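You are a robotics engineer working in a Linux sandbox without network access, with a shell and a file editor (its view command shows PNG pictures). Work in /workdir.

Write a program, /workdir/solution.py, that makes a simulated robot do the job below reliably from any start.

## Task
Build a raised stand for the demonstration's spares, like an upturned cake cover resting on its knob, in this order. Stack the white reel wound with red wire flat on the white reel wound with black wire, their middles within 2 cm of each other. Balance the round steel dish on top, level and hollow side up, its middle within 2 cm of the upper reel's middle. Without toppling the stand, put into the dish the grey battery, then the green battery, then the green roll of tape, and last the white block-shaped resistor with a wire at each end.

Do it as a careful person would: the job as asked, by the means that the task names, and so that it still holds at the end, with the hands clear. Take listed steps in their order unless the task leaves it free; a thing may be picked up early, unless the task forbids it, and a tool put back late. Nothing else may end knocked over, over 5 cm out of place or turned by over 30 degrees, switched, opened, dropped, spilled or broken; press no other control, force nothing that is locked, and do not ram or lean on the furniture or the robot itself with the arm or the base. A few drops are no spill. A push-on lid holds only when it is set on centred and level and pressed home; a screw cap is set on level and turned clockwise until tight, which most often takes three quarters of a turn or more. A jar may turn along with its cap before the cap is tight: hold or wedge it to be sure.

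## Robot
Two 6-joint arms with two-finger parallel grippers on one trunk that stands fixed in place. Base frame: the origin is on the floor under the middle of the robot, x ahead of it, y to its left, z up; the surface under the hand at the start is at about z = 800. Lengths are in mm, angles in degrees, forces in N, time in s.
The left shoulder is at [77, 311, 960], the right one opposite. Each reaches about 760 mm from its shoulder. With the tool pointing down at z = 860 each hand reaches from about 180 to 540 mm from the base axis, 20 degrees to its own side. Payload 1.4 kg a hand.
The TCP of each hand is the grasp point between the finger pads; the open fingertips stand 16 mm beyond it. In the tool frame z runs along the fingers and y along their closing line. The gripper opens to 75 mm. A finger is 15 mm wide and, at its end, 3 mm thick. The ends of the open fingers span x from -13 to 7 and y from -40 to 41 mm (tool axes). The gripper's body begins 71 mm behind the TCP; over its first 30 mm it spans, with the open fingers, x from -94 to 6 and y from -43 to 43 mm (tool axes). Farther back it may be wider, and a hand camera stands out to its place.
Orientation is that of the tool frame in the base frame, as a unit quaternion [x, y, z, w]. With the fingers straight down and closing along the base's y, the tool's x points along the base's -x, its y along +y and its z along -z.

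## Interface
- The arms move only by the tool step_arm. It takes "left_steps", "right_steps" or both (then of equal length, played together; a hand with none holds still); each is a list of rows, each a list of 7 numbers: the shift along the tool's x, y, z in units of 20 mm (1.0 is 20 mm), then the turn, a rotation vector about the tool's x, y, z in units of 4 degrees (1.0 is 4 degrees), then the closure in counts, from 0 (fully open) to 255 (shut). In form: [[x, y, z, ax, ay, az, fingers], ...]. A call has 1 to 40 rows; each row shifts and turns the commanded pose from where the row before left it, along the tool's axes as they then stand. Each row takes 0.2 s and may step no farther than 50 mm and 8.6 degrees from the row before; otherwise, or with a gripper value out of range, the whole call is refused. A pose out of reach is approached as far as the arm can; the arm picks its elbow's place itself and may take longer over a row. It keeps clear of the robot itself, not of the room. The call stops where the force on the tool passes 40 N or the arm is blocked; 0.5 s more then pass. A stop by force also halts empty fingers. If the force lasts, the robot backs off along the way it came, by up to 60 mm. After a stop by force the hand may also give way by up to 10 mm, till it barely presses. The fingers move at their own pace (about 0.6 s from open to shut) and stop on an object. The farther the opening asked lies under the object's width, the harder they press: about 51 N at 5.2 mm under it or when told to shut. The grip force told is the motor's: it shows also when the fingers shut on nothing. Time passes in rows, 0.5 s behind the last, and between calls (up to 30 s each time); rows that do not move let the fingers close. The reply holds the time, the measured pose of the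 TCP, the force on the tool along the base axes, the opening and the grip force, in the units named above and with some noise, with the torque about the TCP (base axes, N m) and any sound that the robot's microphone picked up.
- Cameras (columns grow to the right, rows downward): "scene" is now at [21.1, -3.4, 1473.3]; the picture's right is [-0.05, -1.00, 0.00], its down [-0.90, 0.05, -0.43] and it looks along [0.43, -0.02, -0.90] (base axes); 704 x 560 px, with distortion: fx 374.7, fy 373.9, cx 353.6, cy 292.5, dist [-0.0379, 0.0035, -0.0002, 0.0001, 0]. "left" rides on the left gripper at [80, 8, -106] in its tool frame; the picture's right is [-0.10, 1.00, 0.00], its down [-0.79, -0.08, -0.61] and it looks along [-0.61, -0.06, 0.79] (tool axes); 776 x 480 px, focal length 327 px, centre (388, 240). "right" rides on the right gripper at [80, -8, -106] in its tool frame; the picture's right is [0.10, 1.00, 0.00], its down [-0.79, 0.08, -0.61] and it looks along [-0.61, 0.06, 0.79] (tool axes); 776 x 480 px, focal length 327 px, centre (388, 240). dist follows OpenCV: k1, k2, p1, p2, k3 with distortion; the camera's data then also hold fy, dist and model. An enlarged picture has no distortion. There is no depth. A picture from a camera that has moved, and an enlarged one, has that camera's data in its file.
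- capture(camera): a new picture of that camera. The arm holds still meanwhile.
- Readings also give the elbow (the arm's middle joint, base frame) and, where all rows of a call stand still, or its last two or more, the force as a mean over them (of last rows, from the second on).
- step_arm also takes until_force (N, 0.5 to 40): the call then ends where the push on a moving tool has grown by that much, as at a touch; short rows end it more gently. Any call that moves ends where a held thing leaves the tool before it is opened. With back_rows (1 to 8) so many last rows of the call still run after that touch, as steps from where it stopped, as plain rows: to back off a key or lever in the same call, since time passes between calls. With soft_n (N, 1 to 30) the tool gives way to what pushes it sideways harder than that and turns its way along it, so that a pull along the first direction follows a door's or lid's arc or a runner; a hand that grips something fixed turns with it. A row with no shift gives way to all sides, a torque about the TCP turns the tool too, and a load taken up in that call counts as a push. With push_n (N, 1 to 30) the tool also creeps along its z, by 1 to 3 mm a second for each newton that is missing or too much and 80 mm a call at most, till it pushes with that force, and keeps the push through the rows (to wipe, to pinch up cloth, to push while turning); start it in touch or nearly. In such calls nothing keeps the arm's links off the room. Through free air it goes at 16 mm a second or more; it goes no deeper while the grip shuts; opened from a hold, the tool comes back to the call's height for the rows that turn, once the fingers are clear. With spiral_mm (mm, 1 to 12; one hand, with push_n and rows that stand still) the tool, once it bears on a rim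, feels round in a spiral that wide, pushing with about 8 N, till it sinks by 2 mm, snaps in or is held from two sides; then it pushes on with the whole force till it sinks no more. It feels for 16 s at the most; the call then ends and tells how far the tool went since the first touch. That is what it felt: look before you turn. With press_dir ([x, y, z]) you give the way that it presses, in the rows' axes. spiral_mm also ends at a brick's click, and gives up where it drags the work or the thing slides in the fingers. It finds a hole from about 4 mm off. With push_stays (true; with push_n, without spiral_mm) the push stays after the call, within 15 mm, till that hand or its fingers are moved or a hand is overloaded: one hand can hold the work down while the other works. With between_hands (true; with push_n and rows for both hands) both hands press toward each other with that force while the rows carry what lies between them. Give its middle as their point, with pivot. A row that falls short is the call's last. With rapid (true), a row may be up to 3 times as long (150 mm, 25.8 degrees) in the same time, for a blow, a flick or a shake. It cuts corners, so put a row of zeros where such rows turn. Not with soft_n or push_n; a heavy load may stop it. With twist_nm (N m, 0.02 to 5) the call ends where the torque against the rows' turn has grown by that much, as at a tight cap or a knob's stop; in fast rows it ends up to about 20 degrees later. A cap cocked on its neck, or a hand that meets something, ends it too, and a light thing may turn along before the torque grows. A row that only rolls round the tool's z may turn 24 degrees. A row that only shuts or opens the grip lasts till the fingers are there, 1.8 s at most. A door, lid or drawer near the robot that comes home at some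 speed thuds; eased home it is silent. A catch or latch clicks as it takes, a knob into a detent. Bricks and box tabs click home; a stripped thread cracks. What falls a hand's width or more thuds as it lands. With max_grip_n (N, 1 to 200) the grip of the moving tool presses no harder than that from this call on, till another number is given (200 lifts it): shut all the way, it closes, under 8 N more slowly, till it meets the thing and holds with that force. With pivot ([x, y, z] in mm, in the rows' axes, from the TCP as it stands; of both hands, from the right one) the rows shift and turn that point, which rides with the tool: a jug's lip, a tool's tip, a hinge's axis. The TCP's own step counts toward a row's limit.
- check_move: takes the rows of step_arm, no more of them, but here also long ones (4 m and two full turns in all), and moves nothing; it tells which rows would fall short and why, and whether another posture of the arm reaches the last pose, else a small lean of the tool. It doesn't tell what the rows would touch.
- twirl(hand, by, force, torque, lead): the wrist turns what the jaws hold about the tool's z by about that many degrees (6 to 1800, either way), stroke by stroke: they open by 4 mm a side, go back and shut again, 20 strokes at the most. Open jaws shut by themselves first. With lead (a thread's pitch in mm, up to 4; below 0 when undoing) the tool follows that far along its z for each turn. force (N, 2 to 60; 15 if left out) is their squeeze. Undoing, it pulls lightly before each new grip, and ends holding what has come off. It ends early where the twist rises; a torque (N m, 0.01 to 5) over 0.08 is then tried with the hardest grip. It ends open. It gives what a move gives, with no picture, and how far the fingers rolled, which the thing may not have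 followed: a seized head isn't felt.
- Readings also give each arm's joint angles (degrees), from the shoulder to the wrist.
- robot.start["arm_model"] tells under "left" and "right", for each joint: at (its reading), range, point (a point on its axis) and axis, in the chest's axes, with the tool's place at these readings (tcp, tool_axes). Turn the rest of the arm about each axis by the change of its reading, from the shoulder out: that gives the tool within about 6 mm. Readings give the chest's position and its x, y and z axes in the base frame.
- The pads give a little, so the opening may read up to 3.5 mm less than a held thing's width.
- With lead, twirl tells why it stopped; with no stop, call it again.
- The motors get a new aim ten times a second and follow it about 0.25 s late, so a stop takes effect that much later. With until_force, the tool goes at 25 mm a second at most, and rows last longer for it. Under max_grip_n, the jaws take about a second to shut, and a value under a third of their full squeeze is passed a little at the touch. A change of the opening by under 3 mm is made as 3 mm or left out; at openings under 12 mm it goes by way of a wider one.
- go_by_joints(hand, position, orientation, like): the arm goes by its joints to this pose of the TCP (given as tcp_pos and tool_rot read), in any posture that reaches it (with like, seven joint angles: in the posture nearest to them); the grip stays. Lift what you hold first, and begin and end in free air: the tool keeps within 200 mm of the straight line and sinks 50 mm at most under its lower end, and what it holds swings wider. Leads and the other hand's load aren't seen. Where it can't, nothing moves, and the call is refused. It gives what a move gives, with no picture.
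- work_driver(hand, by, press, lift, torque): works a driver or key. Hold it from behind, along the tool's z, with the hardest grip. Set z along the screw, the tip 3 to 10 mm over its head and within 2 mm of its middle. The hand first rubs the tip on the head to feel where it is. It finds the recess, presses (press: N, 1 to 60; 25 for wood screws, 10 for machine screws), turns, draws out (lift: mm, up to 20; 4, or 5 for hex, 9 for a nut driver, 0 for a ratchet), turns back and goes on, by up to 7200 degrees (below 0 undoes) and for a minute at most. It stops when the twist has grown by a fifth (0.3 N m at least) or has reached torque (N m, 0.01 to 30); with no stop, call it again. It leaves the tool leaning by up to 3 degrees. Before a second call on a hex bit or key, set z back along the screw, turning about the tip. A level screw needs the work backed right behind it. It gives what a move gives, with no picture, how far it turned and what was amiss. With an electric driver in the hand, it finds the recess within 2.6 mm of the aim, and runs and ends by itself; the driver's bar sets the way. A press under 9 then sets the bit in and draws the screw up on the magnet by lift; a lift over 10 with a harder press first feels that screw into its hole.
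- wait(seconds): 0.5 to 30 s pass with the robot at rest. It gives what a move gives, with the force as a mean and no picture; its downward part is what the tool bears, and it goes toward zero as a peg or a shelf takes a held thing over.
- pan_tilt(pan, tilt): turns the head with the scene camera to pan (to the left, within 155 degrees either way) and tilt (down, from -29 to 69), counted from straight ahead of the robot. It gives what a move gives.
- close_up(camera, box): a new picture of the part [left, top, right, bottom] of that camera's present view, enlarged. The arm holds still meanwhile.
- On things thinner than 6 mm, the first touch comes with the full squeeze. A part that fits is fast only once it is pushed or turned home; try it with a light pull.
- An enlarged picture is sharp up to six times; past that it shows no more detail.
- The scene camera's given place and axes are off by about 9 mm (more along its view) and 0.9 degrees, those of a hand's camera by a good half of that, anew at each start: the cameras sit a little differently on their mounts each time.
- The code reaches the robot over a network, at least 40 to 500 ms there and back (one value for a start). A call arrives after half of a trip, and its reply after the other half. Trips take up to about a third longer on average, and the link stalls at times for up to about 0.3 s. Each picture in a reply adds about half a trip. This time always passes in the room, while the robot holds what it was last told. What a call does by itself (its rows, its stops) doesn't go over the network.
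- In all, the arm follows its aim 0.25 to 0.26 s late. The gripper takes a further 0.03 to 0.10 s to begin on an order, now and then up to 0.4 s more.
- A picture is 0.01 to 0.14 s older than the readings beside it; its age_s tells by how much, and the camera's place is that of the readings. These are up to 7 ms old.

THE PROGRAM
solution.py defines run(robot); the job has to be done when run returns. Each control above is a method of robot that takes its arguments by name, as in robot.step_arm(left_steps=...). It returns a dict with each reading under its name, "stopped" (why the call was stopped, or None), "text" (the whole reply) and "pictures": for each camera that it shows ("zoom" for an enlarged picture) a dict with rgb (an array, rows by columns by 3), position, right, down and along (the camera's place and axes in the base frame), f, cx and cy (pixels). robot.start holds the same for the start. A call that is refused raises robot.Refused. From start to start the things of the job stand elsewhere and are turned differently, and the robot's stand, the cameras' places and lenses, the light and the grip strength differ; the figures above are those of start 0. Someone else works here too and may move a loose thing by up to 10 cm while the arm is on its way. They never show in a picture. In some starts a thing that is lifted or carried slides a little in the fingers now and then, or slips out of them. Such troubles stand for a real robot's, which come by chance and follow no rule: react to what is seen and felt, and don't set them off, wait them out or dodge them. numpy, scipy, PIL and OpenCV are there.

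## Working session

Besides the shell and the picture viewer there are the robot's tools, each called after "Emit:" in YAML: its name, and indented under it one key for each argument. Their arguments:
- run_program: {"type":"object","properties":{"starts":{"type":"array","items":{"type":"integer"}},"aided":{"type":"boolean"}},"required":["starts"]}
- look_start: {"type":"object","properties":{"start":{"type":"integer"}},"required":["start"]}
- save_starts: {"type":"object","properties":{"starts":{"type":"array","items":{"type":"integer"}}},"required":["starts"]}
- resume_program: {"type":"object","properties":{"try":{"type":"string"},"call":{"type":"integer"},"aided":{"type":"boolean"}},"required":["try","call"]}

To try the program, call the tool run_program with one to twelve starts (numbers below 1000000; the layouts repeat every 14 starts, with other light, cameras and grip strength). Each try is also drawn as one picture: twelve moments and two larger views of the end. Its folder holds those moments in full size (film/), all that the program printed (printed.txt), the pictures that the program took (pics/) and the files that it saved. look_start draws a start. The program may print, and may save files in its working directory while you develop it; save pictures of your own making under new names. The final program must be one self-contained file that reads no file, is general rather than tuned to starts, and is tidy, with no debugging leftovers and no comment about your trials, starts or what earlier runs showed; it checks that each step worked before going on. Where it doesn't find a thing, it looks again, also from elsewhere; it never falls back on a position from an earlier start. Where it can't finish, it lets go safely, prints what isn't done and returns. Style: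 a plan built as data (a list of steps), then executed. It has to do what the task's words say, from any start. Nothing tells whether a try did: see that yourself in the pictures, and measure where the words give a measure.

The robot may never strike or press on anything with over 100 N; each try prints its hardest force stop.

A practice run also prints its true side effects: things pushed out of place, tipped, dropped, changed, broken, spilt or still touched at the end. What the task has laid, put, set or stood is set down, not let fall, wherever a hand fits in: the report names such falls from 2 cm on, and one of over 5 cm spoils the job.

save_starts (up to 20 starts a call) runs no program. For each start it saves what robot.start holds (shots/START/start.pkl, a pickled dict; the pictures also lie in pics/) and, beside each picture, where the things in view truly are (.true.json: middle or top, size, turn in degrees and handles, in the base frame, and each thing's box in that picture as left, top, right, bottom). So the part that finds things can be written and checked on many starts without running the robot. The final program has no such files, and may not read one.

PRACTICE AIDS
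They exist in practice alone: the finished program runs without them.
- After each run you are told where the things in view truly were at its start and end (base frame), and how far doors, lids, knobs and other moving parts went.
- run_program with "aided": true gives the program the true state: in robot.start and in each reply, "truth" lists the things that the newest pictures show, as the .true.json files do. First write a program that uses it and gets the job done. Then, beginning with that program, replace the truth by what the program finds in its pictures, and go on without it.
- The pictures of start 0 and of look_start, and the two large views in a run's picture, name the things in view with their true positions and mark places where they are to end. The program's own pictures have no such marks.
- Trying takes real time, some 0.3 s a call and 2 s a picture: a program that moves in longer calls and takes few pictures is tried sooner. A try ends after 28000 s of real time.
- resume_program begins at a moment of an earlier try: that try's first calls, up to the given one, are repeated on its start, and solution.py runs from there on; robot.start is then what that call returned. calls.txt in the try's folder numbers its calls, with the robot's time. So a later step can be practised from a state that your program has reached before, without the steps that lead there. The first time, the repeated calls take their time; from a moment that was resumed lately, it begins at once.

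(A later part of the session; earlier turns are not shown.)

```bash
cd /workdir && cat src/f_bench.py
```

```text
# ---------------------------------------------------------------- the map of the bench

WORK_CENTRE, WORK_HALF = (450.0, 0.0), (230.0, 570.0)
HEAD_TILT = 58
# The heights at which a thing may stand while the stand is built.
LEVELS = {"red reel": (TABLE, TABLE + REEL.height), "dish": (TABLE, TABLE + 2 * REEL.height)}


def distance_to(shape, pose, points):
    """Distance of points from a thing; below zero inside it."""
    x, y, z = pose.inverse()(points).T
    if shape is DISH:
        flat, gaps = np.c_[np.hypot(x, y), z], []
        for start, run in zip(DISH_PROFILE, np.diff(DISH_PROFILE, axis=0)):
            share = np.clip((flat - start) @ run / (run @ run), 0, 1)
            gaps.append(np.linalg.norm(flat - start - share[:, None] * run, axis=1) - 1)
        return np.min(gaps, 0)
    sides = [np.hypot(x, y) - shape.half[0]] if shape.round else [abs(x) - shape.half[0], abs(y) - shape.half[1]]
    out = np.array([*sides, abs(z - shape.height / 2) - shape.height / 2])
    gap = np.linalg.norm(np.maximum(out, 0), axis=0) + np.minimum(out.max(0), 0)
    if shape.wires:
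        gap = np.minimum(gap, np.linalg.norm([np.maximum(abs(x) - shape.reach, 0), y, z - shape.height / 2], axis=0))
    return gap


def upright(pose, shape, rise=0):
    """A body for a thing that stands or lies on a level top, whose height is known to within `rise`."""
    return Body(pose, (10, 10, rise, 0, 0, 0 if shape.round else 10), shape.outlines)


def wire_is_red(view, pose):
    winding = view.region(pose(np.vstack([ring(22, 2), ring(22, 22)]))) & ~view.region(pose(ring(27, 24)), 1)
    winding &= view.clear > 0
    return winding.sum() > 10 and view.colours["red"][winding].mean() > 0.25


def levelled(view, shape, pose, level):
    """The pose on a level top that looks the same from this view."""
    top = view.on_level(view.project(pose(shape.height * UP)), level + shape.height)
    return Pose(top - shape.height * UP, turn(UP * pose.yaw))


def identify(name, view, guess, doubt=0.0):
    """The fitted body if the named thing is at about this pose in the view, else None.

    With some `doubt` about its colour, as in the shade, its edges have to fit so much better.
    """
    shape = SHAPES[name]
    if not shape.round and not (guess := search_near(view, shape, guess, 15, least=0.65 - doubt)):
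        return None
    body = upright(guess, shape, rise=10)
    fit([(view, body)], (12, 8, 5, 3, 2))
    if body.match < 0.55 + doubt or body.seen < 0.4:
        return None
    if name.endswith("reel") and wire_is_red(view, body.pose) != (name == "red reel"):
        return None
    return upright(levelled(view, shape, body.pose, guess.p[2]), shape)


def agrees(view, shape, body):
    """Whether a picture bears out a fitted body. A long thing's sides fit even if it has shifted along them."""
    if body.match < 0.45 or body.seen < 0.15:
        return False
    ends = view.project(body.pose(block((-21, -19, -17, 17, 19, 21), (-2, 0, 2), (shape.height - 1,)))).reshape(2, -1, 2)
    bare = view.sample(view.clear, ends) * (1 - view.sample(view.colours["other"], ends))
    return shape.round or bare.mean(1).max() < 0.85


def find_level(name, view, guess):
    """The fitted body of a thing that may be raised or askew: its size in the picture tells its height."""
    shape, tilt = SHAPES[name], 15 if name == "dish" else 0
    free = Body(guess, (40, 40, 40, tilt, tilt, 0), shape.outlines)
    fit([(view, free)], (30, 20, 12, 8, 5, 3, 2) if shape is DISH else (12, 8, 5, 3, 2))
    level = min(LEVELS[name], key=lambda level: abs(level - free.pose.p[2]))
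    if abs(level - free.pose.p[2]) < 12 and free.pose.tilt < 5:
        return identify(name, view, levelled(view, shape, free.pose, level))
    return free if shape is DISH and free.match > 0.6 else None


class Bench:
    """Where the things are, as the head camera shows them."""

    def __init__(self, robot, arms):
        self.robot, self.arms = robot, arms
        self.things = {}
        self.carried = set()
        self.hidden = {}
        self.clutter = np.zeros((0, 2))
        self.bare = np.zeros((0, 2))
        self.head_error = None
        robot.pan_tilt(pan=0, tilt=HEAD_TILT)
        picture = robot.capture(camera="scene")["pictures"]["scene"]
        self.head = View(picture, Body(camera_pose(picture)))

    def close_up(self, points):
        """An enlarged head camera picture that takes in the points, with the hands masked."""
        pixels, size = self.head.project(points), self.head.size
        low, high = pixels.min(0) - 6, pixels.max(0) + 6
        half = size * np.clip(((high - low) / size).max(), 1 / 6, 1) / 2
        middle = np.clip((low + high) / 2, half, size - half)
        box = [int(value) for value in (*(middle - half), *(middle + half))]
        picture = self.robot.close_up(camera="scene", box=box)["pictures"]["zoom"]
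        view = View(picture, Body(camera_pose(picture) @ (self.head_error or Pose())))
        for arm in self.arms:
            for part in hand_parts(arm.opening):
                view.hide(arm.pose(part), int(view.f / 150))
        return view

    def close_up_of(self, shape, pose):
        return self.close_up(pose(shape.hull * (1.25, 1.25, 1)))

    def overview(self):
        """Three enlarged pictures that cover the bench in front of the robot, and the patch that each is for."""
        (x, y), (deep, wide) = WORK_CENTRE, WORK_HALF
        for middle in (y + wide / 1.5, y, y - wide / 1.5):
            patch = block((x - deep, x + deep), (middle - wide / 3 - 50, middle + wide / 3 + 50), (TABLE,))
            yield self.close_up(patch), (x, middle), (deep, wide / 3)

    def survey(self):
        """Map everything anew. What the stand hides stays where it was last seen."""
        tiles, sightings, inside = list(self.overview()), {}, {}
        last, self.things = self.things, {}
        for name in SHAPES:
            before = last.get(name)
            if pose := self.under_stand(name, before):
                self.things[name] = pose
            elif name in inside and before and before.p[2] > TABLE + 5:
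                self.things[name] = inside[name]
            elif sighting := self.find(name, tiles, before):
                self.things[name], sightings[name] = sighting[1].pose, sighting
            elif name in inside:
                self.things[name] = inside[name]
            elif name in SPARES and before and self.dish_may_hide(name, before):
                self.things[name] = before
            if name == "dish" and name in self.things:
                inside = self.look_into_dish()
        if self.head_error is None and len(sightings) > 3:
            self.calibrate_head(sightings)
        self.chart(tiles)

    def look_into_dish(self):
        """The poses of those spares that a hand has carried and that now show on the dish's floor."""
        dish, names = self.things["dish"], [name for name in SHAPES if name in SPARES and name in self.carried]
        if not names:
            return {}
        view = self.close_up_of(DISH, dish)
        view.against_steel(view.region(dish(ring(70, DISH.height))))
        return {name: pose for name in names if (pose := self.find_in_dish(name, view))}

    def under_stand(self, name, last):
        """The pose of a reel that bears the next part of the stand: hidden by that part, it goes with it."""
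        above = {"red reel": "dish", "black reel": "red reel"}.get(name)
        if above not in self.things or abs(self.things[above].p[2] - LEVELS[above][1]) > 1:
            self.hidden.pop(name, None)
            return None
        below = self.things[above].p - REEL.height * UP
        offset = last.p - below if last and length(last.p - below) < 25 else np.zeros(3)
        return Pose(below + self.hidden.setdefault(name, offset))

    def guesses(self, name, tiles, last):
        """Poses worth a closer look: where the thing last was, then where the overview shows its like."""
        shape = SHAPES[name]
        if last and (name in LEVELS or last.p[2] < TABLE + 1):
            yield last
        found = [guess for view, centre, half in tiles for guess in search(view, shape, centre, half)]
        for _, guess in sorted(found, key=lambda guess: -guess[0])[:5]:
            if self.room(guess(shape.height / 2 * UP)[None]) > 2:
                seen = (identify(name, view, guess) for view, _, _ in tiles if view.shows(guess.p))
                body = next(filter(None, seen), None)
                if body or shape is DISH:
                    yield body.pose if body else guess

    def find(self, name, tiles, last):
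        """A close-up that shows the thing, and its body fitted there; None if it isn't found."""
        for guess in self.guesses(name, tiles, last):
            view = self.close_up_of(SHAPES[name], guess)
            for other, pose in self.things.items():
                view.hide(pose(SHAPES[other].hull), 0)
            raised = name in LEVELS and self.head_error is not None
            body = (find_level if raised else identify)(name, view, guess)
            if body:
                return view, body
        return None

    def find_in_dish(self, name, view):
        """The pose of a spare on the dish's floor, or None."""
        shape, floor = SHAPES[name], self.things["dish"](DISH_FLOOR * UP)
        for score, guess in search(view, shape, floor[:2], (45, 45), floor[2]):
            body = upright(guess, shape)
            fit([(view, body)], (12, 8, 5, 4))
            if body.match > 0.35 and score + body.match > 1 and length(body.pose.p - floor) < DISH_INNER - shape.half[1]:
                view.hide(body.pose(shape.outlines[0].points), 0)
                return body.pose
        return None

    def dish_may_hide(self, name, pose):
        """Whether a thing lies in the dish or, for the head camera, a good part of it behind the dish."""
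        if "dish" not in self.things:
            return False
        thing = self.head.region(pose(SHAPES[name].hull))
        return (thing & self.head.region(self.things["dish"](DISH.hull))).sum() > 0.3 * thing.sum()

    def chart(self, tiles):
        """Note which spots of the bench top are bare, and which bear things that aren't the job's."""
        (x, y), (deep, wide), cell = WORK_CENTRE, WORK_HALF, 5
        spots = np.stack(np.meshgrid(np.arange(x - deep, x + deep, cell), np.arange(y - wide, y + wide, cell),
                                     TABLE, indexing="ij"), -1)[:, :, 0]
        known, taken = np.zeros((2, *spots.shape[:2]), bool)
        for view, _, _ in tiles:
            other = view.colours["other"].copy()
            for name, pose in self.things.items():
                other[view.region(pose(SHAPES[name].hull), 6)] = 0
            pixels = view.project(spots)
            clear = view.sample(view.clear, pixels) > 0
            known |= clear
            taken |= clear & (view.sample(cv2.blur(other, (5, 5)), pixels) > 0.5)
        patches = ndimage.label(taken | ~known)[0]
        off_bench = np.isin(patches, patches[0]) & (patches > 0)
        self.clutter = spots[taken & ~off_bench][:, :2]
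        self.bare = spots[ndimage.distance_transform_edt(np.pad(known & ~taken, 1))[1:-1, 1:-1] * cell > 55][:, :2]

    def calibrate_head(self, sightings):
        """The things' known sizes give the head camera's height and tilt over the bench."""
        told = self.head.camera.pose
        camera = Body(told, (6, 6, 10, 1, 1, 0.01))
        for view, body in sightings.values():
            view.camera = camera
            body.slack = np.array(body.slack) * 5
        fit(list(sightings.values()), (10, 7, 5, 3, 2, 2))
        self.head_error = told.inverse() @ camera.pose
        self.things.update({name: body.pose for name, (_, body) in sightings.items()})

    def gaps(self, points, but=()):
        """The distance of each point from the nearest of the job's things."""
        gaps = [distance_to(SHAPES[name], pose, points) for name, pose in self.things.items() if name not in but]
        return np.min([*gaps, np.full(len(points), np.inf)], 0)

    def room(self, points, but=()):
        return self.gaps(points, but).min()

    def room_over_clutter(self, points, height=30):
        low = points[points[:, 2] < TABLE + height, :2]
        if not len(low) or not len(self.clutter):
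            return np.inf
        return cKDTree(self.clutter).query(low)[0].min()

    def rests_on(self, name, support, within):
        """Whether a thing stands level on another, with their middles so close."""
        if not {name, support} <= self.things.keys():
            return False
        step = self.things[name].p - self.things[support].p
        return self.things[name].tilt < 3 and abs(step[2] - SHAPES[support].height) < 3 and length(step[:2]) < within

    def in_dish(self, name):
        if name not in SPARES or not {name, "dish"} <= self.things.keys():
            return False
        local = self.things["dish"].inverse()(self.things[name].p)
        return length(local[:2]) < DISH_INNER and DISH_FLOOR / 2 < local[2] < DISH.height

    def covered(self, name):
        """Whether a thing lies under or in another, so that it is no good as a landmark."""
        return self.in_dish(name) or any(self.rests_on(other, name, 30) for other in LEVELS)


# ---------------------------------------------------------------- the hands' cameras

class Eyes:
    """Finds a hand's place in the map, and the place of what it holds."""

    def __init__(self, robot, bench):
        self.robot, self.bench = robot, bench

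    def view(self, arm):
        picture = self.robot.capture(camera=arm.side)["pictures"][arm.side]
        if not arm.mount_known and arm.opening > 25 and not arm.load:
            mount = fit_mount(picture, arm.mount, arm.opening)
            arm.mount, arm.mount_known = mount or arm.mount, mount is not None
        tool = arm.pose
        view = View(picture, Body(tool @ arm.mount))
        for part in hand_parts(arm.opening)[:-2]:
            view.hide(tool(part), 4 if arm.mount_known else 20)
        return view

    def measure_load(self, arm, view):
        """Fit the held thing's pose in the hand: it can slide along the pads and swing between them."""
        load, shape = arm.load, arm.load.shape
        camera, view.camera = view.camera, Body(arm.mount)
        in_hand, match = (self.fit_round_load if shape.round else self.fit_long_load)(load, view)
        view.camera = camera
        if match > 0.55:
            load.in_hand = in_hand
        return match

    def fit_round_load(self, load, view):
        shape, pads, best = load.shape, Pose(load.in_hand.inverse().p), None
        outlines = [Outline(pads.inverse()(o.points), o.channel, o.sign) for o in shape.outlines]
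        slack = (5, 4, 5, 8, 8, 8) if shape is DISH else (3, 0.5, 3, 1.5, 4, 1.5)
        for swing in block((0, -8, 8), (0, -12, 12), (0, -8, 8)) if shape is DISH else block((0,), (0, -15, 15), (0,)):
            body = Body((load.in_hand @ pads).moved(np.zeros(3), swing), slack, outlines)
            fit([(view, body)], (24, 16, 10, 6, 4, 3, 2))
            if best is None or body.match > best.match + 0.05:
                best = body
            if best.match > 0.75:
                break
        return best.pose @ pads.inverse(), best.match

    def fit_long_load(self, load, view):
        """Only its ends tell where it is. A swing is hard to make out, so it counts as the sinking of an end."""
        taken, shape, best = load.as_taken, load.shape, (0, load.in_hand)
        points, _, normals = view.trace(shape.outlines[0], taken)
        middle = taken(shape.height / 2 * UP)
        slides = block(np.arange(-8, 8.1, 0.5), (0,), np.arange(-8, 4.1, 0.5))
        for swing in (0, -8, 8, -16, 16, -26, 26):
            swung = (points - middle) @ turn((0, swing, 0)).T + middle
            contrast = view.contrast(view.project(swung + (slides @ taken.R.T)[:, None]), normals, 1.2)
            score = contrast.mean(1) - 0.008 * np.linalg.norm(slides, axis=1) - 0.004 * abs(swing)
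            if score.max() > best[0]:
                sunk = shape.half[0] * abs(np.sin(np.radians(swing)))
                best = (score.max(), taken @ Pose(slides[score.argmax()] - sunk * UP))
        return best[::-1]

    def sight(self, arm, wanted=None):
        """Look through a hand's camera and fix the hand's place by the things that it shows.

        The wanted thing's place in the map gives way a little to the picture. Returns the names of the things seen.
        """
        bench, view = self.bench, self.view(arm)
        tool, camera = arm.pose, view.camera
        if arm.load:
            self.measure_load(arm, view)
            view.hide((tool @ arm.load.in_hand)(arm.load.shape.hull), 4)
        if arm.sighted is None:
            shift, twist = 10, 4
        else:
            change = tool.minus(arm.sighted)
            travel = length(change[:3]) + 2 * length(change[3:])
            shift, twist = 1 + travel / 120, 0.35 + travel / 500
        camera.slack = (shift,) * 3 + (twist,) * 3
        marks = self.landmarks(view, wanted)
        starts = [camera.prior, self.roughly(view, marks, 12 + 12 * twist)]
        seen, bodies = max((self.align(view, start, marks, wanted) for start in starts),
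                           key=lambda fitted: sum(body.match * body.seen for body in fitted[1].values()))
        if bodies:
            arm.learn(seen @ arm.mount.inverse())
        if wanted in bodies:
            bench.things[wanted] = bodies[wanted].pose
        return set(bodies)

    def landmarks(self, view, wanted):
        """The mapped things that a view should show well: near, from above and with nothing in front."""
        eye, marks, in_front = view.camera.pose.p, {}, np.zeros_like(view.clear, bool)
        for name, pose in sorted(self.bench.things.items(), key=lambda thing: length(thing[1].p - eye)):
            shape, far = SHAPES[name], length(pose.p - eye)
            if self.bench.covered(name) or not view.shows(pose.p, 150 if shape is DISH else 60):
                continue
            region = view.region(pose(shape.hull))
            steep = eye[2] - pose.p[2] - shape.height > 0.17 * far
            if name == wanted or far < 450 and steep and (region & in_front).sum() < 0.25 * region.sum():
                marks[name] = pose
            in_front |= region
        return marks

    def roughly(self, view, marks, window):
        """The camera's pose that lays the mapped things over the like patches of colour near them."""
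        camera, mapped, pixels = view.camera, [], []
        for name, pose in marks.items():
            if guess := search_near(view, SHAPES[name], pose, window):
                top = SHAPES[name].height * 0.8 * UP
                mapped.append(pose.p + top)
                pixels.append(view.project(guess.p + top))

        def misses(change):
            camera.pose = camera.prior.moved(change[:3], change[3:])
            return np.r_[(view.project(mapped) - pixels).ravel() / 2.5, change / camera.slack]

        change = least_squares(misses, np.zeros(6), loss="soft_l1").x if mapped else np.zeros(6)
        return camera.prior.moved(change[:3], change[3:])

    def align(self, view, start, marks, wanted):
        """Fit the camera to the things' edges; returns its pose and the bodies that agree with the picture."""
        view.camera.pose, bodies = start, {}
        for reaches, afresh in (((14, 10, 7, 5, 3), marks), ((3, 2), {}), ((8, 5, 3), marks), ((3, 2, 2), {})):
            for name, pose in afresh.items():
                shape, give = SHAPES[name], 1.5 if name == wanted else 0.8
                bodies.setdefault(name, Body(pose, (give, give, 0, 0, 0, 0 if shape.round else 3 * give), shape.outlines))
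            if bodies:
                fit([(view, body) for body in bodies.values()], reaches)
            bodies = {name: body for name, body in bodies.items() if agrees(view, SHAPES[name], body)}
        return view.camera.pose, bodies

    def watch_dish(self, arm):
        """Fix the hand's place by the dish in it, with the head camera: the dish hides the stand from the hand's."""
        body = Body(arm.pose @ arm.load.in_hand, (3, 3, 2, 0.7, 0.7, 0), DISH.outlines)
        fit([(self.bench.close_up_of(DISH, body.pose), body)], (30, 20, 12, 8, 5, 3, 2))
        if body.match * body.seen > 0.25:
            arm.learn(body.pose @ arm.load.in_hand.inverse())
        return body.match * body.seen

    def look_for(self, arm, name):
        """Search all that a hand's camera shows of the bench for a thing; returns whether it was found."""
        bench, shape = self.bench, SHAPES[name]
        self.sight(arm)
        view = self.view(arm)
        for _, guess in search(view, shape, arm.pose.p[:2], (260, 260), count=10):
            if bench.room(guess(shape.height / 2 * UP)[None]) < 2:
                continue
            if body := identify(name, view, guess) or identify(name, view, guess, doubt=0.25):
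                bench.things[name] = body.pose
                return True
        return False
```

```bash
cd /workdir && cat src/g_plan.py; cat dev/hook.py; cat dev/sum.sh; diff -r src src_v2 | head -50
```

```text
# ---------------------------------------------------------------- choosing grips and places

# Seats on the dish's floor, as (ahead, across, yaw): the batteries side by side, the tape opposite
# them and the resistor across their near ends.
OUTER_SEAT, INNER_SEAT, TAPE_SEAT, RESISTOR_SEAT = (7, 38.5, 0), (7, 17, 0), (6, -25.5, 90), (-35, 0, 90)


@dataclass
class Grip:
    """A way to hold a thing: the tool in the thing's frame, and the openings before and after."""
    tool: Pose
    width: float
    wide: float
    loose: float
    cost: float


def lowest_tip(tool, opening):
    return tool(np.vstack(both_fingers(FINGER[:16], opening)))[:, 2].min()


def grips(shape):
    """The grips for a shape: the pads on its middle, the fingertips just above what it rests on."""
    up_the_pad = -np.array([np.sin(np.radians(FINGER_SLANT)), 0, np.cos(np.radians(FINGER_SLANT))])
    if shape is DISH:
        for lean in (10, 20, 30):
            for sign in (1, -1):
                axes = tool_axes(0, lean, -sign * DISH_SLOPE)
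                pad = np.array([0, sign * 69.5, 30])
                yield Grip(Pose(pad - axes @ (TIP + 10 * up_the_pad), axes), 3, 28, 32, abs(lean - 17) / 10)
        return
    width = 2 * shape.half[1]
    wide = min(width + 18, FULL_OPENING)
    tip_gap = 5 if shape.round else 1.5
    for lean in (10, 16, 22, 28, 34, 40):
        for side in (0,) if shape.round else (0, -7, 7, -13, 13):
            axes = tool_axes(0, lean, side)
            tool = Pose(shape.height / 2 * UP - axes @ TIP, axes)
            depth = (lowest_tip(tool, wide) - tip_gap) / (axes @ up_the_pad)[2]
            if depth > (0.5 if shape is RESISTOR else 1.5) or side == 0:
                cost = abs(lean - 20) / 12 + abs(side) / 4
                yield Grip(tool.moved(-depth * axes @ up_the_pad), width, wide, wide if shape is REEL else width + 6, cost)


def pushers(shape, way, outward):
    """The ways to set the shut fingers behind a thing, or into its hole, so as to slide it this way."""
    fingers = np.vstack(both_fingers(FINGER, 0))
    for yaw, lean, side in block(yaws_about(outward, 21), (10, 25, 40), (0, -20, 20, -34, 34, -46, 46)):
        axes = tool_axes(yaw, lean, side)
        tool = Pose(-axes @ TIP, axes)
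        tool = tool.moved((shape.height / 3 - lowest_tip(tool, 0)) * UP)
        backs = np.arange(0, 30, 2)[:, None] * way
        points = (tool(fingers) - backs[:, None]).reshape(-1, 3)
        if shape.hole:
            gaps = shape.hole - np.hypot(*points[:, :2].T) * (points[:, 2] < shape.height + 2)
        else:
            gaps = distance_to(shape, Pose(), points)
        free = backs[gaps.reshape(len(backs), -1).min(1) > 4]
        if len(free):
            yield Grip(tool.moved(-free[0]), 0, 0, 0, abs(lean - 20) / 20 + abs(side) / 20)


def yaws_about(outward, step=15):
    return [outward + turned for turned in range(-105, 106, step)]


def crowding(room, wanted, least):
    """The cost of having less room than wanted."""
    return np.inf if room < least else 6 * (max(0, wanted - room) / (wanted - least)) ** 2


@dataclass
class Spot:
    """A pose to leave a thing in, and what speaks against it."""
    pose: Pose
    cost: float = 0.0


def rest_on(spot, name, in_hand, opening):
    """The tool's pose that rests a held thing in a spot, with the opened fingertips no lower than it."""
    shape = SHAPES[name]
    tool = spot @ in_hand.inverse()
    foot = spot(shape.height / 2 * UP)[2] - shape.height / 2
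    return tool.moved(UP * max(0, foot + 0.5 - lowest_tip(tool, opening)))


class Planner:
    """Finds the hand, the grip and the turn of the wrist that leave the most room and reach to spare."""

    def __init__(self, bench):
        self.bench = bench
        self.tried = []
        self.relayed = set()

    def hand_room(self, tool, opening, but):
        """Room round a hand that comes down to this pose from above."""
        points = hand_points(opening)
        swept = np.vstack([lifted(tool, rise)(points) for rise in (0, 3, 12, 25, 40, 60, 80)])
        above_bench = swept[len(FINGER) * 2:len(points), 2].min() - TABLE
        return min(self.bench.room(swept, but), above_bench)

    def wall_room(self, tool, opening):
        """Room between the fingers and the wall of the dish."""
        dish = self.bench.things["dish"]
        x, y, z = dish.inverse()(tool(hand_points(opening))).T
        wall = DISH_INNER + (z - DISH_FLOOR) / 4
        return np.hypot(wall - np.hypot(x, y), np.maximum(z - DISH.height, 0)).min() * np.sign(
            (wall - np.hypot(x, y))[z < DISH.height].min(initial=1))

    def cost(self, arm, tool, opening, name, into_dish=False):
        if into_dish:
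            cost = crowding(self.wall_room(tool, opening), 13, 5)
            if cost < np.inf:
                cost += crowding(self.hand_room(tool, 2 * SHAPES[name].half[1], [name, "dish"]), 4, 0.5) / 3
        else:
            cost = crowding(self.hand_room(tool, opening, [name]), 16, 4)
        if cost < np.inf:
            cost += arm.strain(tool.moved(12 * UP))
        if cost < np.inf and (name == "dish" or into_dish):
            cost += arm.strain(tool.moved(48 * UP))
        if cost < np.inf:
            cost += min(crowding(self.bench.room_over_clutter(tool(hand_points(opening))), 15, 0), 6)
        return cost

    def blindness(self, arm, tool, name):
        """The cost of having the dish between the hand's camera and the thing that it goes for."""
        things = self.bench.things
        if name == "dish" or "dish" not in things:
            return 0
        points, rim = things[name](SHAPES[name].hull), things["dish"](DISH.height * UP)
        hidden = 0
        for rise in (65, 25, 0):
            rays = lifted(tool, rise)(arm.mount.p) - points
            gaps = [np.hypot(*(points + rays * ((z - points[:, 2]) / rays[:, 2])[:, None] - rim)[:, :2].T) - radius
                    for z, radius in ((rim[2], DISH.reach), (rim[2] - 32, DISH_INNER))]
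            hidden = max(hidden, np.mean(np.min(gaps, 0) < 4))
        return 12 * hidden if hidden < 0.6 else np.inf

    def take_cost(self, arm, name, grip, frame):
        tool = frame @ grip.tool
        cost = grip.cost + self.cost(arm, tool, grip.wide, name)
        if cost < np.inf:
            cost += self.blindness(arm, tool, name)
            cost += 3 * sum(side == arm.side and length(tool.minus(before)) < 30 for side, before in self.tried)
        return cost

    def take_at(self, arm, name, grip):
        """The cheapest way to use this grip on a thing: the cost, and the thing's frame for it."""
        pose = self.bench.things[name]
        yaws = np.array(yaws_about(bearing(pose.p - arm.chain.base))) - pose.yaw if SHAPES[name].round else (0, 180)
        frames = [pose @ Pose(R=turn(UP * yaw)) for yaw in yaws]
        return min(((self.take_cost(arm, name, grip, frame), frame) for frame in frames), key=lambda option: option[0])

    def leave_at(self, arm, name, grip, spots, support, limit=np.inf):
        """The cheapest of the spots for a thing held with this grip, if any costs less than the limit."""
        best = (limit, None)
        for spot in sorted(spots, key=lambda spot: spot.cost):
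            if spot.cost >= best[0]:
                break
            tool = rest_on(spot.pose, name, grip.tool.inverse(), grip.loose)
            cost = spot.cost + self.cost(arm, tool, grip.loose, name, support == "dish")
            if name == "dish":
                # On the near side of the dish, the hand would hide it from the head camera.
                cost += 4 * max(0, 0.2 - heading(bearing(tool.p - spot.pose.p)) @ heading(bearing(spot.pose.p)))
            best = min(best, (cost, spot), key=lambda option: option[0])
        return best

    def choose(self, name, support):
        """The arm, grip, frame and spot for taking a thing to its support; None if there is no way."""
        options = [(*self.take_at(arm, name, grip), arm, grip) for arm in self.bench.arms
                   if length((self.bench.things[name].p - arm.chain.base)[:2]) < 720 for grip in grips(SHAPES[name])]
        best, spots = (np.inf, None), {}
        for cost, frame, arm, grip in sorted(options, key=lambda option: option[0]):
            if cost >= best[0]:
                break
            if arm not in spots:
                spots[arm] = self.spots(arm, name, support)
            further, spot = self.leave_at(arm, name, grip, spots[arm], support, best[0] - cost)
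            if spot:
                best = (cost + further, (arm, grip, frame, spot.pose))
        return best[1]

    def shifts(self, name):
        """The clear ways along which a thing may be slid, each with the cost of where it ends."""
        bench, home = self.bench, self.bench.things[name]
        skin, stand = home(SHAPES[name].skin), bench.things.get("black reel", home).p
        least = min(8, bench.room(skin, [name]) - 1)
        for angle in range(0, 360, 15):
            shift = 80 * heading(angle)
            swept, end = np.vstack([skin + shift * share for share in np.linspace(0, 1, 9)]), home.p + shift
            if bench.room(swept, [name]) > least and (np.linalg.norm(bench.bare - end[:2], axis=1) < 20).any():
                reach = min(length((end - arm.chain.base)[:2]) for arm in bench.arms)
                lacks = 165 - length(end - stand), reach - 450, 35 - bench.room(skin + shift, [name])
                yield shift, np.maximum(lacks, 0).sum() / 10

    def choose_push(self, name):
        """The arm, grip, frame and shift for sliding a spare to a freer place; None if there is no way."""
        shape, home, best = SHAPES[name], self.bench.things[name], (np.inf, None)
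        for shift, cost in sorted(self.shifts(name), key=lambda option: option[1]):
            way = home.R.T @ shift / length(shift)
            askew = 0 if shape.round else abs(way[0])
            for arm in self.bench.arms if askew < 0.75 else ():
                for grip in pushers(shape, way, bearing(home.p - arm.chain.base) - home.yaw):
                    total = cost + 3 * askew
                    for share in (0.25, 0.5, 1):
                        if total + grip.cost < best[0]:
                            total += self.cost(arm, (home @ grip.tool).moved(shift * share), 0, name) / 3
                    if total + grip.cost < best[0]:
                        total += self.take_cost(arm, name, grip, home)
                        best = min(best, (total, (arm, grip, home, shift)), key=lambda option: option[0])
        return best[1]

    def spots(self, arm, name, support):
        """Where a thing may be left: in the dish, on another thing or, with no support, aside on the bench."""
        if support == "dish":
            return self.in_dish(arm, name) + (self.on_pile(arm, name) if name in self.relayed else [])
        return self.on_top(arm, support) if support else self.aside(arm, name)

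    def on_top(self, arm, support):
        place = self.bench.things[support].p + SHAPES[support].height * UP
        return [Spot(Pose(place, turn(UP * yaw))) for yaw in yaws_about(bearing(place - arm.chain.base))]

    def aside(self, arm, name):
        """Bare spots of the bench that are clear of the stand and handy for the hand nearest to it."""
        bench, found = self.bench, []
        stand = bench.things.get("black reel", bench.things[name]).p
        builder = min(bench.arms, key=lambda arm: length(stand - arm.chain.base))
        for place in np.c_[bench.bare, np.full(len(bench.bare), TABLE)][::7]:
            reaches = [length((place - one.chain.base)[:2]) for one in (arm, builder)]
            room = min(bench.room(place[None], [name]) - 35, bench.room_over_clutter(place[None]) - 5)
            if room > SHAPES[name].reach and length((place - stand)[:2]) > 165 and 270 < min(reaches):
                cost = length(place - bench.things[name].p) / 100 + max(0, max(reaches) - 450) / 20
                found.append(Spot(Pose(place, turn(UP * bearing(place - arm.chain.base))), cost))
        return sorted(found, key=lambda spot: spot.cost)[:200]

    def seats(self, arm, name):
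        """Where a spare would best lie, so as to leave room for those yet to come."""
        bench, dish = self.bench, self.bench.things["dish"]
        outward = bearing(dish.p - arm.chain.base)
        laid = [bench.things[other] for other in SPARES[:2] if other != name and bench.in_dish(other)]
        if laid:
            offset = sum(pose.p - dish.p for pose in laid)
            yaw = laid[0].yaw + (180 if offset @ heading(laid[0].yaw) < 0 else 0)
            layouts = [(yaw, np.sign(offset @ heading(yaw + 90)))]
        else:
            layouts = [(outward + turned, side) for turned in (-45, -30, 30, 45) for side in (1, -1)]
        ahead, across, turned = {"tape": TAPE_SEAT, "resistor": RESISTOR_SEAT}.get(name, INNER_SEAT if laid else OUTER_SEAT)
        return [Pose(dish.p + turn(UP * yaw) @ (ahead, side * across, DISH_FLOOR), turn(UP * (yaw + turned)))
                for yaw, side in layouts]

    def in_dish(self, arm, name):
        """Free spots on the dish's floor, the nearer to a seat the better."""
        bench, shape, found = self.bench, SHAPES[name], []
        dish, skin, axis = bench.things["dish"], shape.skin, Pose(shape.height / 2 * UP)
        steps = np.array([0, 2, -2, 4, -4, 7, -7, 12, -12, 20, -20, 30, -30, 45, -45, 60, -60, 70, -70])
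        for seat in self.seats(arm, name):
            for shift in block(steps, steps, (0,)):
                for turned in (0, -15, 15, -30, 30, -60, 60, 90) if shape.round else (0, -8, 8):
                    pose = Pose(seat(shift), seat.R @ turn(UP * turned))
                    points = pose(skin)
                    cost = crowding(DISH_INNER - np.hypot(*(points - dish.p)[:, :2].T).max(), 8, 3) / 2
                    if cost < np.inf:
                        cost += crowding(bench.room(points, but=[name, "dish"]), 6, 1) / 2
                    if cost < np.inf:
                        found.append(Spot(pose, cost + np.sqrt(length(shift)) + (0 if shape.round else abs(turned) / 8)))
        rolls = (0, -10, 10) if name in SPARES[:2] else (0,)
        return [Spot(spot.pose @ axis @ Pose(R=turn(UP * flip) @ turn((roll, 0, 0))) @ axis.inverse(), spot.cost + abs(roll) / 20)
                for spot in sorted(found, key=lambda spot: spot.cost)[:60] for roll in rolls for flip in (0, 180)]

    def on_pile(self, arm, name):
        """Spots on top of the tallest things in the dish, for when no grip finds room on its floor."""
        bench, dish = self.bench, self.bench.things["dish"]
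        tops = [bench.things[other].p + SHAPES[other].height * UP for other in SPARES if bench.in_dish(other)]
        if not tops:
            return []
        offset = np.mean([top for top in tops if top[2] > np.max(tops, 0)[2] - 2], 0) - dish.p
        offset[:2] *= min(1, (DISH_INNER - 5 - SHAPES[name].reach) / length(offset[:2]))
        return [Spot(Pose(dish.p + offset, turn(UP * yaw)), 10 + 3 * abs(np.cos(np.radians(yaw - bearing(offset)))))
                for yaw in yaws_about(bearing(dish.p - arm.chain.base))]


# ---- development hooks
import pickle, time, traceback
np.set_printoptions(precision=1, suppress=True, linewidth=200)
_LOG=[]; _T={'t':0,'truth':{}}
_NAMES={'red reel of hook-up wire':'red reel','black reel of hook-up wire':'black reel','steel parts dish':'dish','insulating tape':'tape','grey penlight cell':'grey battery','green penlight cell':'green battery','cement power resistor':'resistor'}
class _Spy:
    def __init__(s,r): s._r=r; s.start=r.start; s.Refused=r.Refused; s.n=0
    def __getattr__(s,k):
        def f(**a):
            r=getattr(s._r,k)(**a); s.n+=1; _T['n']=s.n
            _T['t']=r.get('t',_T['t'])
            for t in r.get('truth') or []:
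                if t['name'] in _NAMES: _T['truth'][_NAMES[t['name']]]=t
            if r.get('stopped'): _p('STOPPED',r['stopped'])
            for line in r['text'].split('\n'):
                if 'sound' in line or 'heard' in line: _p('SOUND',line)
            _LOG.append((k,a,{x:({c:{u:w for u,w in p.items() if u!='rgb'} for c,p in y.items()} if x=='pictures' else y) for x,y in r.items() if x!='text'}))
            return r
        return f
def _p(*a): print(f"[{_T.get('n',0)} {_T['t']:.0f}s]",*a)
def _tr(n):
    t=_T['truth'].get(n)
    return '' if not t else f"| true {t['centre']} tilt {t['tilt']} yaw {t['yaw']}"
def _wrap(cls,name,after):
    if not hasattr(cls,name): return
    f=getattr(cls,name)
    def g(self,*a,**k):
        arm=self if cls is Arm else (a[0] if a and isinstance(a[0],Arm) else None)
        pre=arm.pose if arm else None; ih=arm.load.in_hand if arm and arm.load else None
        t=time.process_time(); r=f(self,*a,**k); after(self,a,r,pre,ih,time.process_time()-t); return r
    setattr(cls,name,g)
def _mid(n,p): return p(SHAPES[n].height/2*UP)
def _rel(s,arm,w):
    T=_T['truth']; n=arm.load.name
    if w in T and n in T and w in s.bench.things:
        return f" RELERR {_mid(n,arm.pose@arm.load.in_hand)-_mid(w,s.bench.things[w])-np.array(T[n]['centre'])+T[w]['centre']}"
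    return ''
def _sight(s,a,r,pre,ih,dt):
    arm=a[0]; w=a[1] if len(a)>1 else None
    o=f"  sight {arm.side} {w} fix {arm.pose.minus(pre)} [{_T.pop('marks','')}]"
    if arm.load:
        at=arm.pose@arm.load.in_hand; o+=f" load {_T.pop('load',0):.2f} d{arm.load.in_hand.minus(ih)} at {_mid(arm.load.name,at)} tilt {at.tilt:.1f} {_tr(arm.load.name)}"+_rel(s,arm,w)
    _p(o)
_wrap(Eyes,'sight',_sight)
def _al(s,a,r,*_):
    sc=sum(b.match*b.seen for b in r[1].values())
    if 'marks' not in _T or sc>_T['sc']: _T.update(sc=sc,marks=' '.join(f"{n[:5]}:{r[1][n].match:.1f}" if n in r[1] else f"!{n[:5]}" for n in a[2]))
_wrap(Eyes,'align',_al)
_sight0=Eyes.sight
def _s0(s,arm,wanted=None):
    pk=lambda p: None if p is None else (p.p.copy(),p.R.copy())
    _LOG.append(('state',{},dict(side=arm.side,wanted=wanted,mount=pk(arm.mount),mount_known=arm.mount_known,errors=arm.errors.copy(),reading=pk(arm.reading),joints=arm.joints.copy(),opening=arm.opening,sighted=pk(arm.sighted),load=arm.load and (arm.load.name,pk(arm.load.in_hand),pk(arm.load.as_taken)),things={n:pk(p) for n,p in s.bench.things.items()})))
    return _sight0(s,arm,wanted)
Eyes.sight=_s0
_wrap(Eyes,'measure_load',lambda s,a,r,*_: _T.update(load=r))
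_wrap(Eyes,'watch_dish',lambda s,a,r,pre,ih,dt: _p(f'  watch {r:.2f}',a[0].pose.minus(pre),_mid('dish',a[0].pose@ih),f"tilt {(a[0].pose@ih).tilt:.1f}",_tr('dish'),_rel(s,a[0],'red reel')))
def _map(s,a,r,*_):
    _p('SURVEY',f'{_[-1]:.1f}s')
    for n,p in s.things.items():
        old=_T.setdefault('shown',{}).get(n)
        if old is None or length(old-p.p)>2.5: _T['shown'][n]=p.p; _p('  map',n,_mid(n,p),f'yaw {p.yaw:.0f} tilt {p.tilt:.1f}',_tr(n))
    if len(s.things)<7: _p('  MISSING',set(SHAPES)-set(s.things))
    _LOG.append(('map',{},{'things':{n:(p.p,p.R) for n,p in s.things.items()},'head_error':(s.head_error.p,s.head_error.R) if s.head_error else None}))
_wrap(Bench,'survey',_map)
_wrap(Arm,'settle',lambda s,a,r,pre,ih,dt: _p('  settle','TOUCH' if r else '',pre.minus(a[0])[:3],'->',s.pose.minus(a[0]),'lead',s.command.minus(s.reading)[:3]) if r or length(s.pose.minus(a[0])[:3])>a[1]+.5 or _VERBOSE else 0)
_wrap(Arm,'grip',lambda s,a,r,pre,ih,dt: _p('  grip',s.side,a,s.opening,'moved',s.pose.minus(pre)[:3],_tr(s.load.name) if s.load else ''))
def _axes(R): t=turn_of(turn(-UP*tool_yaw(R))@R@DOWN); return f"yaw {wrapped(tool_yaw(R)):.0f} lean {-t[1]:.0f} side {t[0]:.0f}"
_wrap(Planner,'choose',lambda s,a,r,pre,ih,dt: _p('CHOOSE',a,None if r is None else (r[0].side,_axes((r[2]@r[1].tool).R),f"room {s.hand_room(r[2]@r[1].tool,r[1].wide,[a[0]]):.0f}"),f'{dt:.1f}s'))
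_wrap(Planner,'choose_push',lambda s,a,r,pre,ih,dt: _p('PUSH',a,None if r is None else (r[0].side,_axes((r[2]@r[1].tool).R),f"room {s.hand_room(r[2]@r[1].tool,0,[a[0]]):.0f}",r[3]),f'{dt:.1f}s',_tr(a[0])))
_leave=Job.leave
def _l(s,arm,spot,support):
    n=arm.load.name; tool=rest_on(spot,n,arm.load.in_hand,arm.load.grip.loose)
    _p('LEAVE',n,support,_mid(n,spot)-(s.bench.things[support].p if support else 0),_axes(tool.R),f"wall {s.planner.wall_room(tool,arm.load.grip.loose):.0f} room {s.planner.hand_room(tool,arm.load.grip.loose,['dish']):.0f}" if support=='dish' else '')
    return _leave(s,arm,spot,support)
Job.leave=_l
_VERBOSE=False
_run=run
def run(robot):
    pickle.dump({k:({c:{u:w for u,w in p.items() if u!='rgb'} for c,p in v.items()} if k=='pictures' else v) for k,v in robot.start.items()},open('start.pkl','wb'))
    try: _run(_Spy(robot))
    except Exception: traceback.print_exc(file=__import__('sys').stdout)
    pickle.dump(_LOG,open('log.pkl','wb'))
    for n in SHAPES:
        if n in _T['truth']: print(n,_tr(n))
    print(' '*2600+'\n.')
#!/bin/bash
for d in "$@"; do echo "== $d"; grep -E "Trying|TOUCH|SOUND|STOP|MISSING|Traceback|Error|Not done|LEAVE.* None|watch 0\.[0-4]" $d/printed.txt | cut -c1-${W:-150} | head -${N:-12}; done
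diff -r src/a_head.py src_v2/a_head.py
7c7
< from dataclasses import dataclass, field, replace
---
> from dataclasses import dataclass, field
diff -r src/b_geom.py src_v2/b_geom.py
59,62d58
<     def steps_to(self, other, count):
<         step = other.minus(self) / count
<         return [self.moved(step[:3] * k, step[3:] * k) for k in range(1, count + 1)]
< 
diff -r src/c_shapes.py src_v2/c_shapes.py
7,11c7
<     """The convex outline of some points: `channel` is higher inside it (sign 1) or lower (-1).
< 
<     The channel "any" takes every change of colour for an edge. The `fine` channel serves for the last pixels.
<     What lies `behind` the convex hull of some other points is left out.
<     """
---
>     """The convex outline of some points: `channel` is higher inside it (sign 1), lower (-1) or either (0)."""
15,16d10
<     fine: str = None
<     behind: np.ndarray = None
28d21
<     hole: float = 0.0
53,54d45
< BOTTOM_REEL = replace(REEL, outlines=[
<     *REEL.outlines, Outline(ring(27, 0.5), "bright", behind=np.vstack([ring(29, 24), ring(24, 6)]))])
56,57c47,48
<     Outline(np.vstack([ring(74.7, z, 96) for z in (40.4, 41.6)]), "tint", fine="any")])
< TAPE = Shape((31, 31), 19, "green", round=True, hole=20, outlines=[
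---
>     Outline(np.vstack([ring(74.7, z, 96) for z in (40.4, 41.6)]), "tint")])
> TAPE = Shape((31, 31), 19, "green", round=True, outlines=[
59,61c50,52
< GREY_CELL = Shape((25, 7), 14, "grey", [Outline(lying_cylinder(7.2, 24.3), "tint")])
< GREEN_CELL = Shape((25, 7), 14, "green", [Outline(lying_cylinder(7.2, 24.3), "tint")])
< RESISTOR = Shape((24, 5), 9, "white", [Outline(block((-24, 24), (-5, 5), (0, 9)), "tint", fine="any")], wires=21)
---
> GREY_CELL = Shape((25, 7), 14, "grey", [Outline(lying_cylinder(7.2, 24.6), "tint")])
> GREEN_CELL = Shape((25, 7), 14, "green", [Outline(lying_cylinder(7.2, 24.6), "tint")])
> RESISTOR = Shape((24, 5), 9, "white", [Outline(block((-24, 24), (-5, 5), (0, 9)), "tint")], wires=21)
63,64c54,55
< SHAPES = {"dish": DISH, "red reel": REEL, "black reel": BOTTOM_REEL, "tape": TAPE,
<           "green battery": GREEN_CELL, "resistor": RESISTOR, "grey battery": GREY_CELL}
---
> SHAPES = {"dish": DISH, "red reel": REEL, "black reel": REEL, "tape": TAPE,
>           "green battery": GREEN_CELL, "grey battery": GREY_CELL, "resistor": RESISTOR}
68,69c59,60
< DISH_FOOT, DISH_FLOOR, DISH_INNER, DISH_SLOPE = 45.0, 14.0, 63.5, 18.0
```

```bash
cd /workdir && cat dev/lib.py dev/resurvey.py dev/drop.py dev/crowd.py; ls runs | tail -30; ls runs/023_*48*/ | head; cat dev/ed.py
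```

```text
import sys,glob,types,pickle,numpy as np,cv2
sys.path.insert(0,'/workdir/dev')
from mont import mont
np.set_printoptions(precision=2,suppress=True,linewidth=200)
src=''.join(open(f).read() for f in sorted(glob.glob('/workdir/src/*.py')))
S=types.ModuleType('S'); sys.modules['S']=S; open('/tmp/built.py','w').write(src); exec(compile(src,'/tmp/built.py','exec'),S.__dict__)
NAMES={'red reel':'red reel of hook-up wire','black reel':'black reel of hook-up wire','dish':'steel parts dish','tape':'insulating tape','grey battery':'grey penlight cell','green battery':'green penlight cell','resistor':'cement power resistor'}
def true_poses(tr):
    T={t['name']:t for t in tr}
    return {n:S.Pose([*T[m]['centre'][:2],T[m]['foot_top_z'][0]],S.turn([0,0,T[m]['yaw']])) for n,m in NAMES.items() if m in T}
def draw(view,bodies,im=None):
    im=np.clip(255*(view.rgb/255.)**.7,0,255).astype(np.uint8) if im is None else im
    im[view.clear==0]//=2
    for b in bodies:
        for o in b.outlines:
            pts,e,n,vis,hit=view.edges(o,b.pose,2); px=view.project(pts)
            for p,q,v,h in zip(px,e,vis,hit):
                if v: cv2.circle(im,(int(p[0]*16),int(p[1]*16)),16,(0,255,0) if h and np.linalg.norm(p-q)<1.5 else (255,0,0),-1,cv2.LINE_AA,4)
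    return im
import json,os
from PIL import Image
def load_run(run):
    """log entries with the rgb put back into the pictures"""
    L=pickle.load(open(f'{run}/log.pkl','rb'))
    files=[f for f in sorted(glob.glob(f'{run}/pics/*.png')) if not os.path.basename(f).startswith('000_')]
    metas=[(f,json.load(open(f[:-4]+'.json'))) for f in files]
    k=0
    for i,(c,a,r) in enumerate(L):
        if c in('capture','close_up'):
            for cam,p in r['pictures'].items():
                while not metas[k][0].endswith(cam+'.png'): k+=1
                p['file']=metas[k][0]; p['rgb']=np.array(Image.open(metas[k][0]).convert('RGB')); k+=1
    return L
def last_reading(L,i):
    while 't' not in L[i][2] or 'left_tcp_pos' not in L[i][2]: i-=1
    return L[i][2]
class Dummy:
    def __init__(s,start): s.start=start
"""replay whole surveys; a close-up is answered by the logged one of that survey with the nearest box"""
from replay import *
class FakeRobot:
    def close_up(s,camera,box):
        a,r=min(s.shots,key=lambda x:np.abs(np.array(x[0]['box'])-box).sum()); s.n+=1
        return r
for run in sys.argv[1:]:
    L=load_run(run); T={}; rb=FakeRobot(); b=S.Bench.__new__(S.Bench); b.robot=rb; b.arms=[]; b.things={}; b.carried=set(); b.hidden={}; b.head_error=None
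    p=next(r for c,a,r in L if c=='capture')['pictures']['scene']; b.head=S.View(p,S.Body(S.camera_pose(p)))
    out=[]; off=None
    for i,(c,a,r) in enumerate(L):
        if c=='state':
            if r['load']: b.carried.add(r['load'][0])
            continue
        if c!='map': T.update(truth_of(r)); continue
        j=i
        while L[j-1][0]=='close_up': j-=1
        rb.shots=[(a_,r_) for _,a_,r_ in L[j:i]]; rb.n=0
        if off is not None:
            for n,t in T.items():
                if n in b.carried and n in b.things and np.linalg.norm(b.things[n].p[:2]-off-t['centre'][:2])>20:
                    b.things[n]=S.Pose([*(t['centre'][:2]+off),t['centre'][2]-S.SHAPES[n].height/2],S.turn([0,0,t['yaw']]))
        b.survey()
        e={n:b.things[n].p[:2]-T[n]['centre'][:2] for n in b.things if n in T}
        off=np.median(list(e.values()),0)
        bad=[f"{n}:{(v-off).round(0)}" for n,v in e.items() if np.linalg.norm(v-off)>5]+[f"MISS {n}" for n in S.SHAPES if n not in b.things]
        out.append(f"{rb.n}"+(str(bad) if bad else ''))
    print(run[5:],off,' '.join(out))


# ---- development: forced drops
_travel=Job.travel
def _dropping(s,arm,goal):
    if 'drops' not in _T:
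        rng=np.random.default_rng(int(abs(s.robot.start['left_tcp_pos'][0]*10+s.robot.start['right_tcp_pos'][1]*100)))
        _T['drops']={str(n):float(rng.choice([0,0.25,0.5])) for n in rng.choice(['red reel','dish',*SPARES],3,replace=False)}
        _p('DROPS',_T['drops'])
    if arm.load and arm.load.name in _T['drops']:
        n=arm.load.name; f=_T['drops'].pop(n)
        if f:
            mid=between(arm.pose,goal,f,arm.chain.base); mid.p[2]=max(goal.p[2],mid.p[2]); _travel(s,arm,mid)
        _p('DROP',n,f,_tr(n))
        if n=='dish':
            arm.play([arm.command.moved(UP*k) for k in range(1,12)],rest=8,max_grip_n=1)
        arm.grip(min(75,arm.opening+8)); arm.grip(0)
        arm.command,arm.adrift=arm.reading,True
        raise Trouble('dropped')
    return _travel(s,arm,goal)
Job.travel=_dropping


# ---- development: spares parked where the raised dish will hang over them
_way,_aside,_survey2,_carry=Job.in_the_way,Planner.aside,Bench.survey,Job.carry_out
def _crowding(s,name):
    if 'crowd' not in _T:
        _T['rng']=np.random.default_rng(int(abs(s.robot.start['left_tcp_pos'][0]*10+s.robot.start['right_tcp_pos'][1]*100)))
        _T['crowd']={str(n):None for n in _T['rng'].choice(SPARES,2,replace=False)}; _T['parked']=[]; _p('CROWD',_T['crowd'])
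    if name in _T['parked']: return False
    return name in _T['crowd'] or _way(s,name)
Job.in_the_way=_crowding
def _carry2(s,step):
    b=s.bench; n=step.thing; rng=_T['rng']
    if step.support is None and n in _T['crowd'] and n in b.things:
        keep=dict(b.things); stand=keep['red reel'].p
        for _ in range(300):
            p=Pose(np.r_[stand[:2],TABLE]+rng.uniform(72,115)*heading(rng.uniform(-170,-10)),turn(UP*rng.uniform(0,360)))
            b.things=dict(keep)
            if b.room(p(SHAPES[n].skin),[n])<16 or b.room_over_clutter(p(SHAPES[n].skin))<25 or p.p[0]<335: continue
            b.things={**keep,n:p,'dish':Pose(stand+24*UP)}
            if min(s.planner.take_at(arm,n,g)[0] for arm in s.arms for g in grips(SHAPES[n]))<np.inf: continue
            b.things=dict(keep); _T['force']=[Spot(p@Pose(R=turn(UP*k))) for k in (range(0,360,20) if SHAPES[n].round else (0,180))]
            if s.planner.choose(n,None): break
        else: _T.pop('force',None)
        b.things=keep; _p('PARK',n,p.p,p.yaw,'force' in _T)
        try: _carry(s,step); _T['parked'].append(n); del _T['crowd'][n]
        finally: _T.pop('force',None)
        return
    if step.support=='dish' and n in _T['parked'] and n not in _T.setdefault('lost',[]):
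        _T['lost'].append(n); b.things.pop(n,None); raise Trouble('forgotten on purpose')
    return _carry(s,step)
Job.carry_out=_carry2
Planner.aside=lambda s,arm,name: _T.get('force') or _aside(s,arm,name)
020_start21
020_start22
020_start23
020_start24
020_start25
020_start27
021_start28
021_start29
021_start30
021_start31
021_start32
021_start33
022_start100
022_start101
022_start102
022_start103
022_start104
022_start105
022_start106
022_start107
022_start108
022_start109
022_start110
022_start111
023_start44
023_start46
023_start47
023_start48
023_start49
023_start51
calls.txt
film
film.png
log.pkl
pics
printed.txt
solution.py
start.pkl
import re
def sub(f,a,b,n=1):
    s=open(f).read(); assert s.count(a)>=1,(f,a); assert n!=1 or s.count(a)==1,(f,a,s.count(a)); open(f,'w').write(s.replace(a,b))
def between(f,a,b,new):
    s=open(f).read(); i=s.index(a); j=s.index(b,i+1) if b else len(s); open(f,'w').write(s[:i]+new+s[j:])
```

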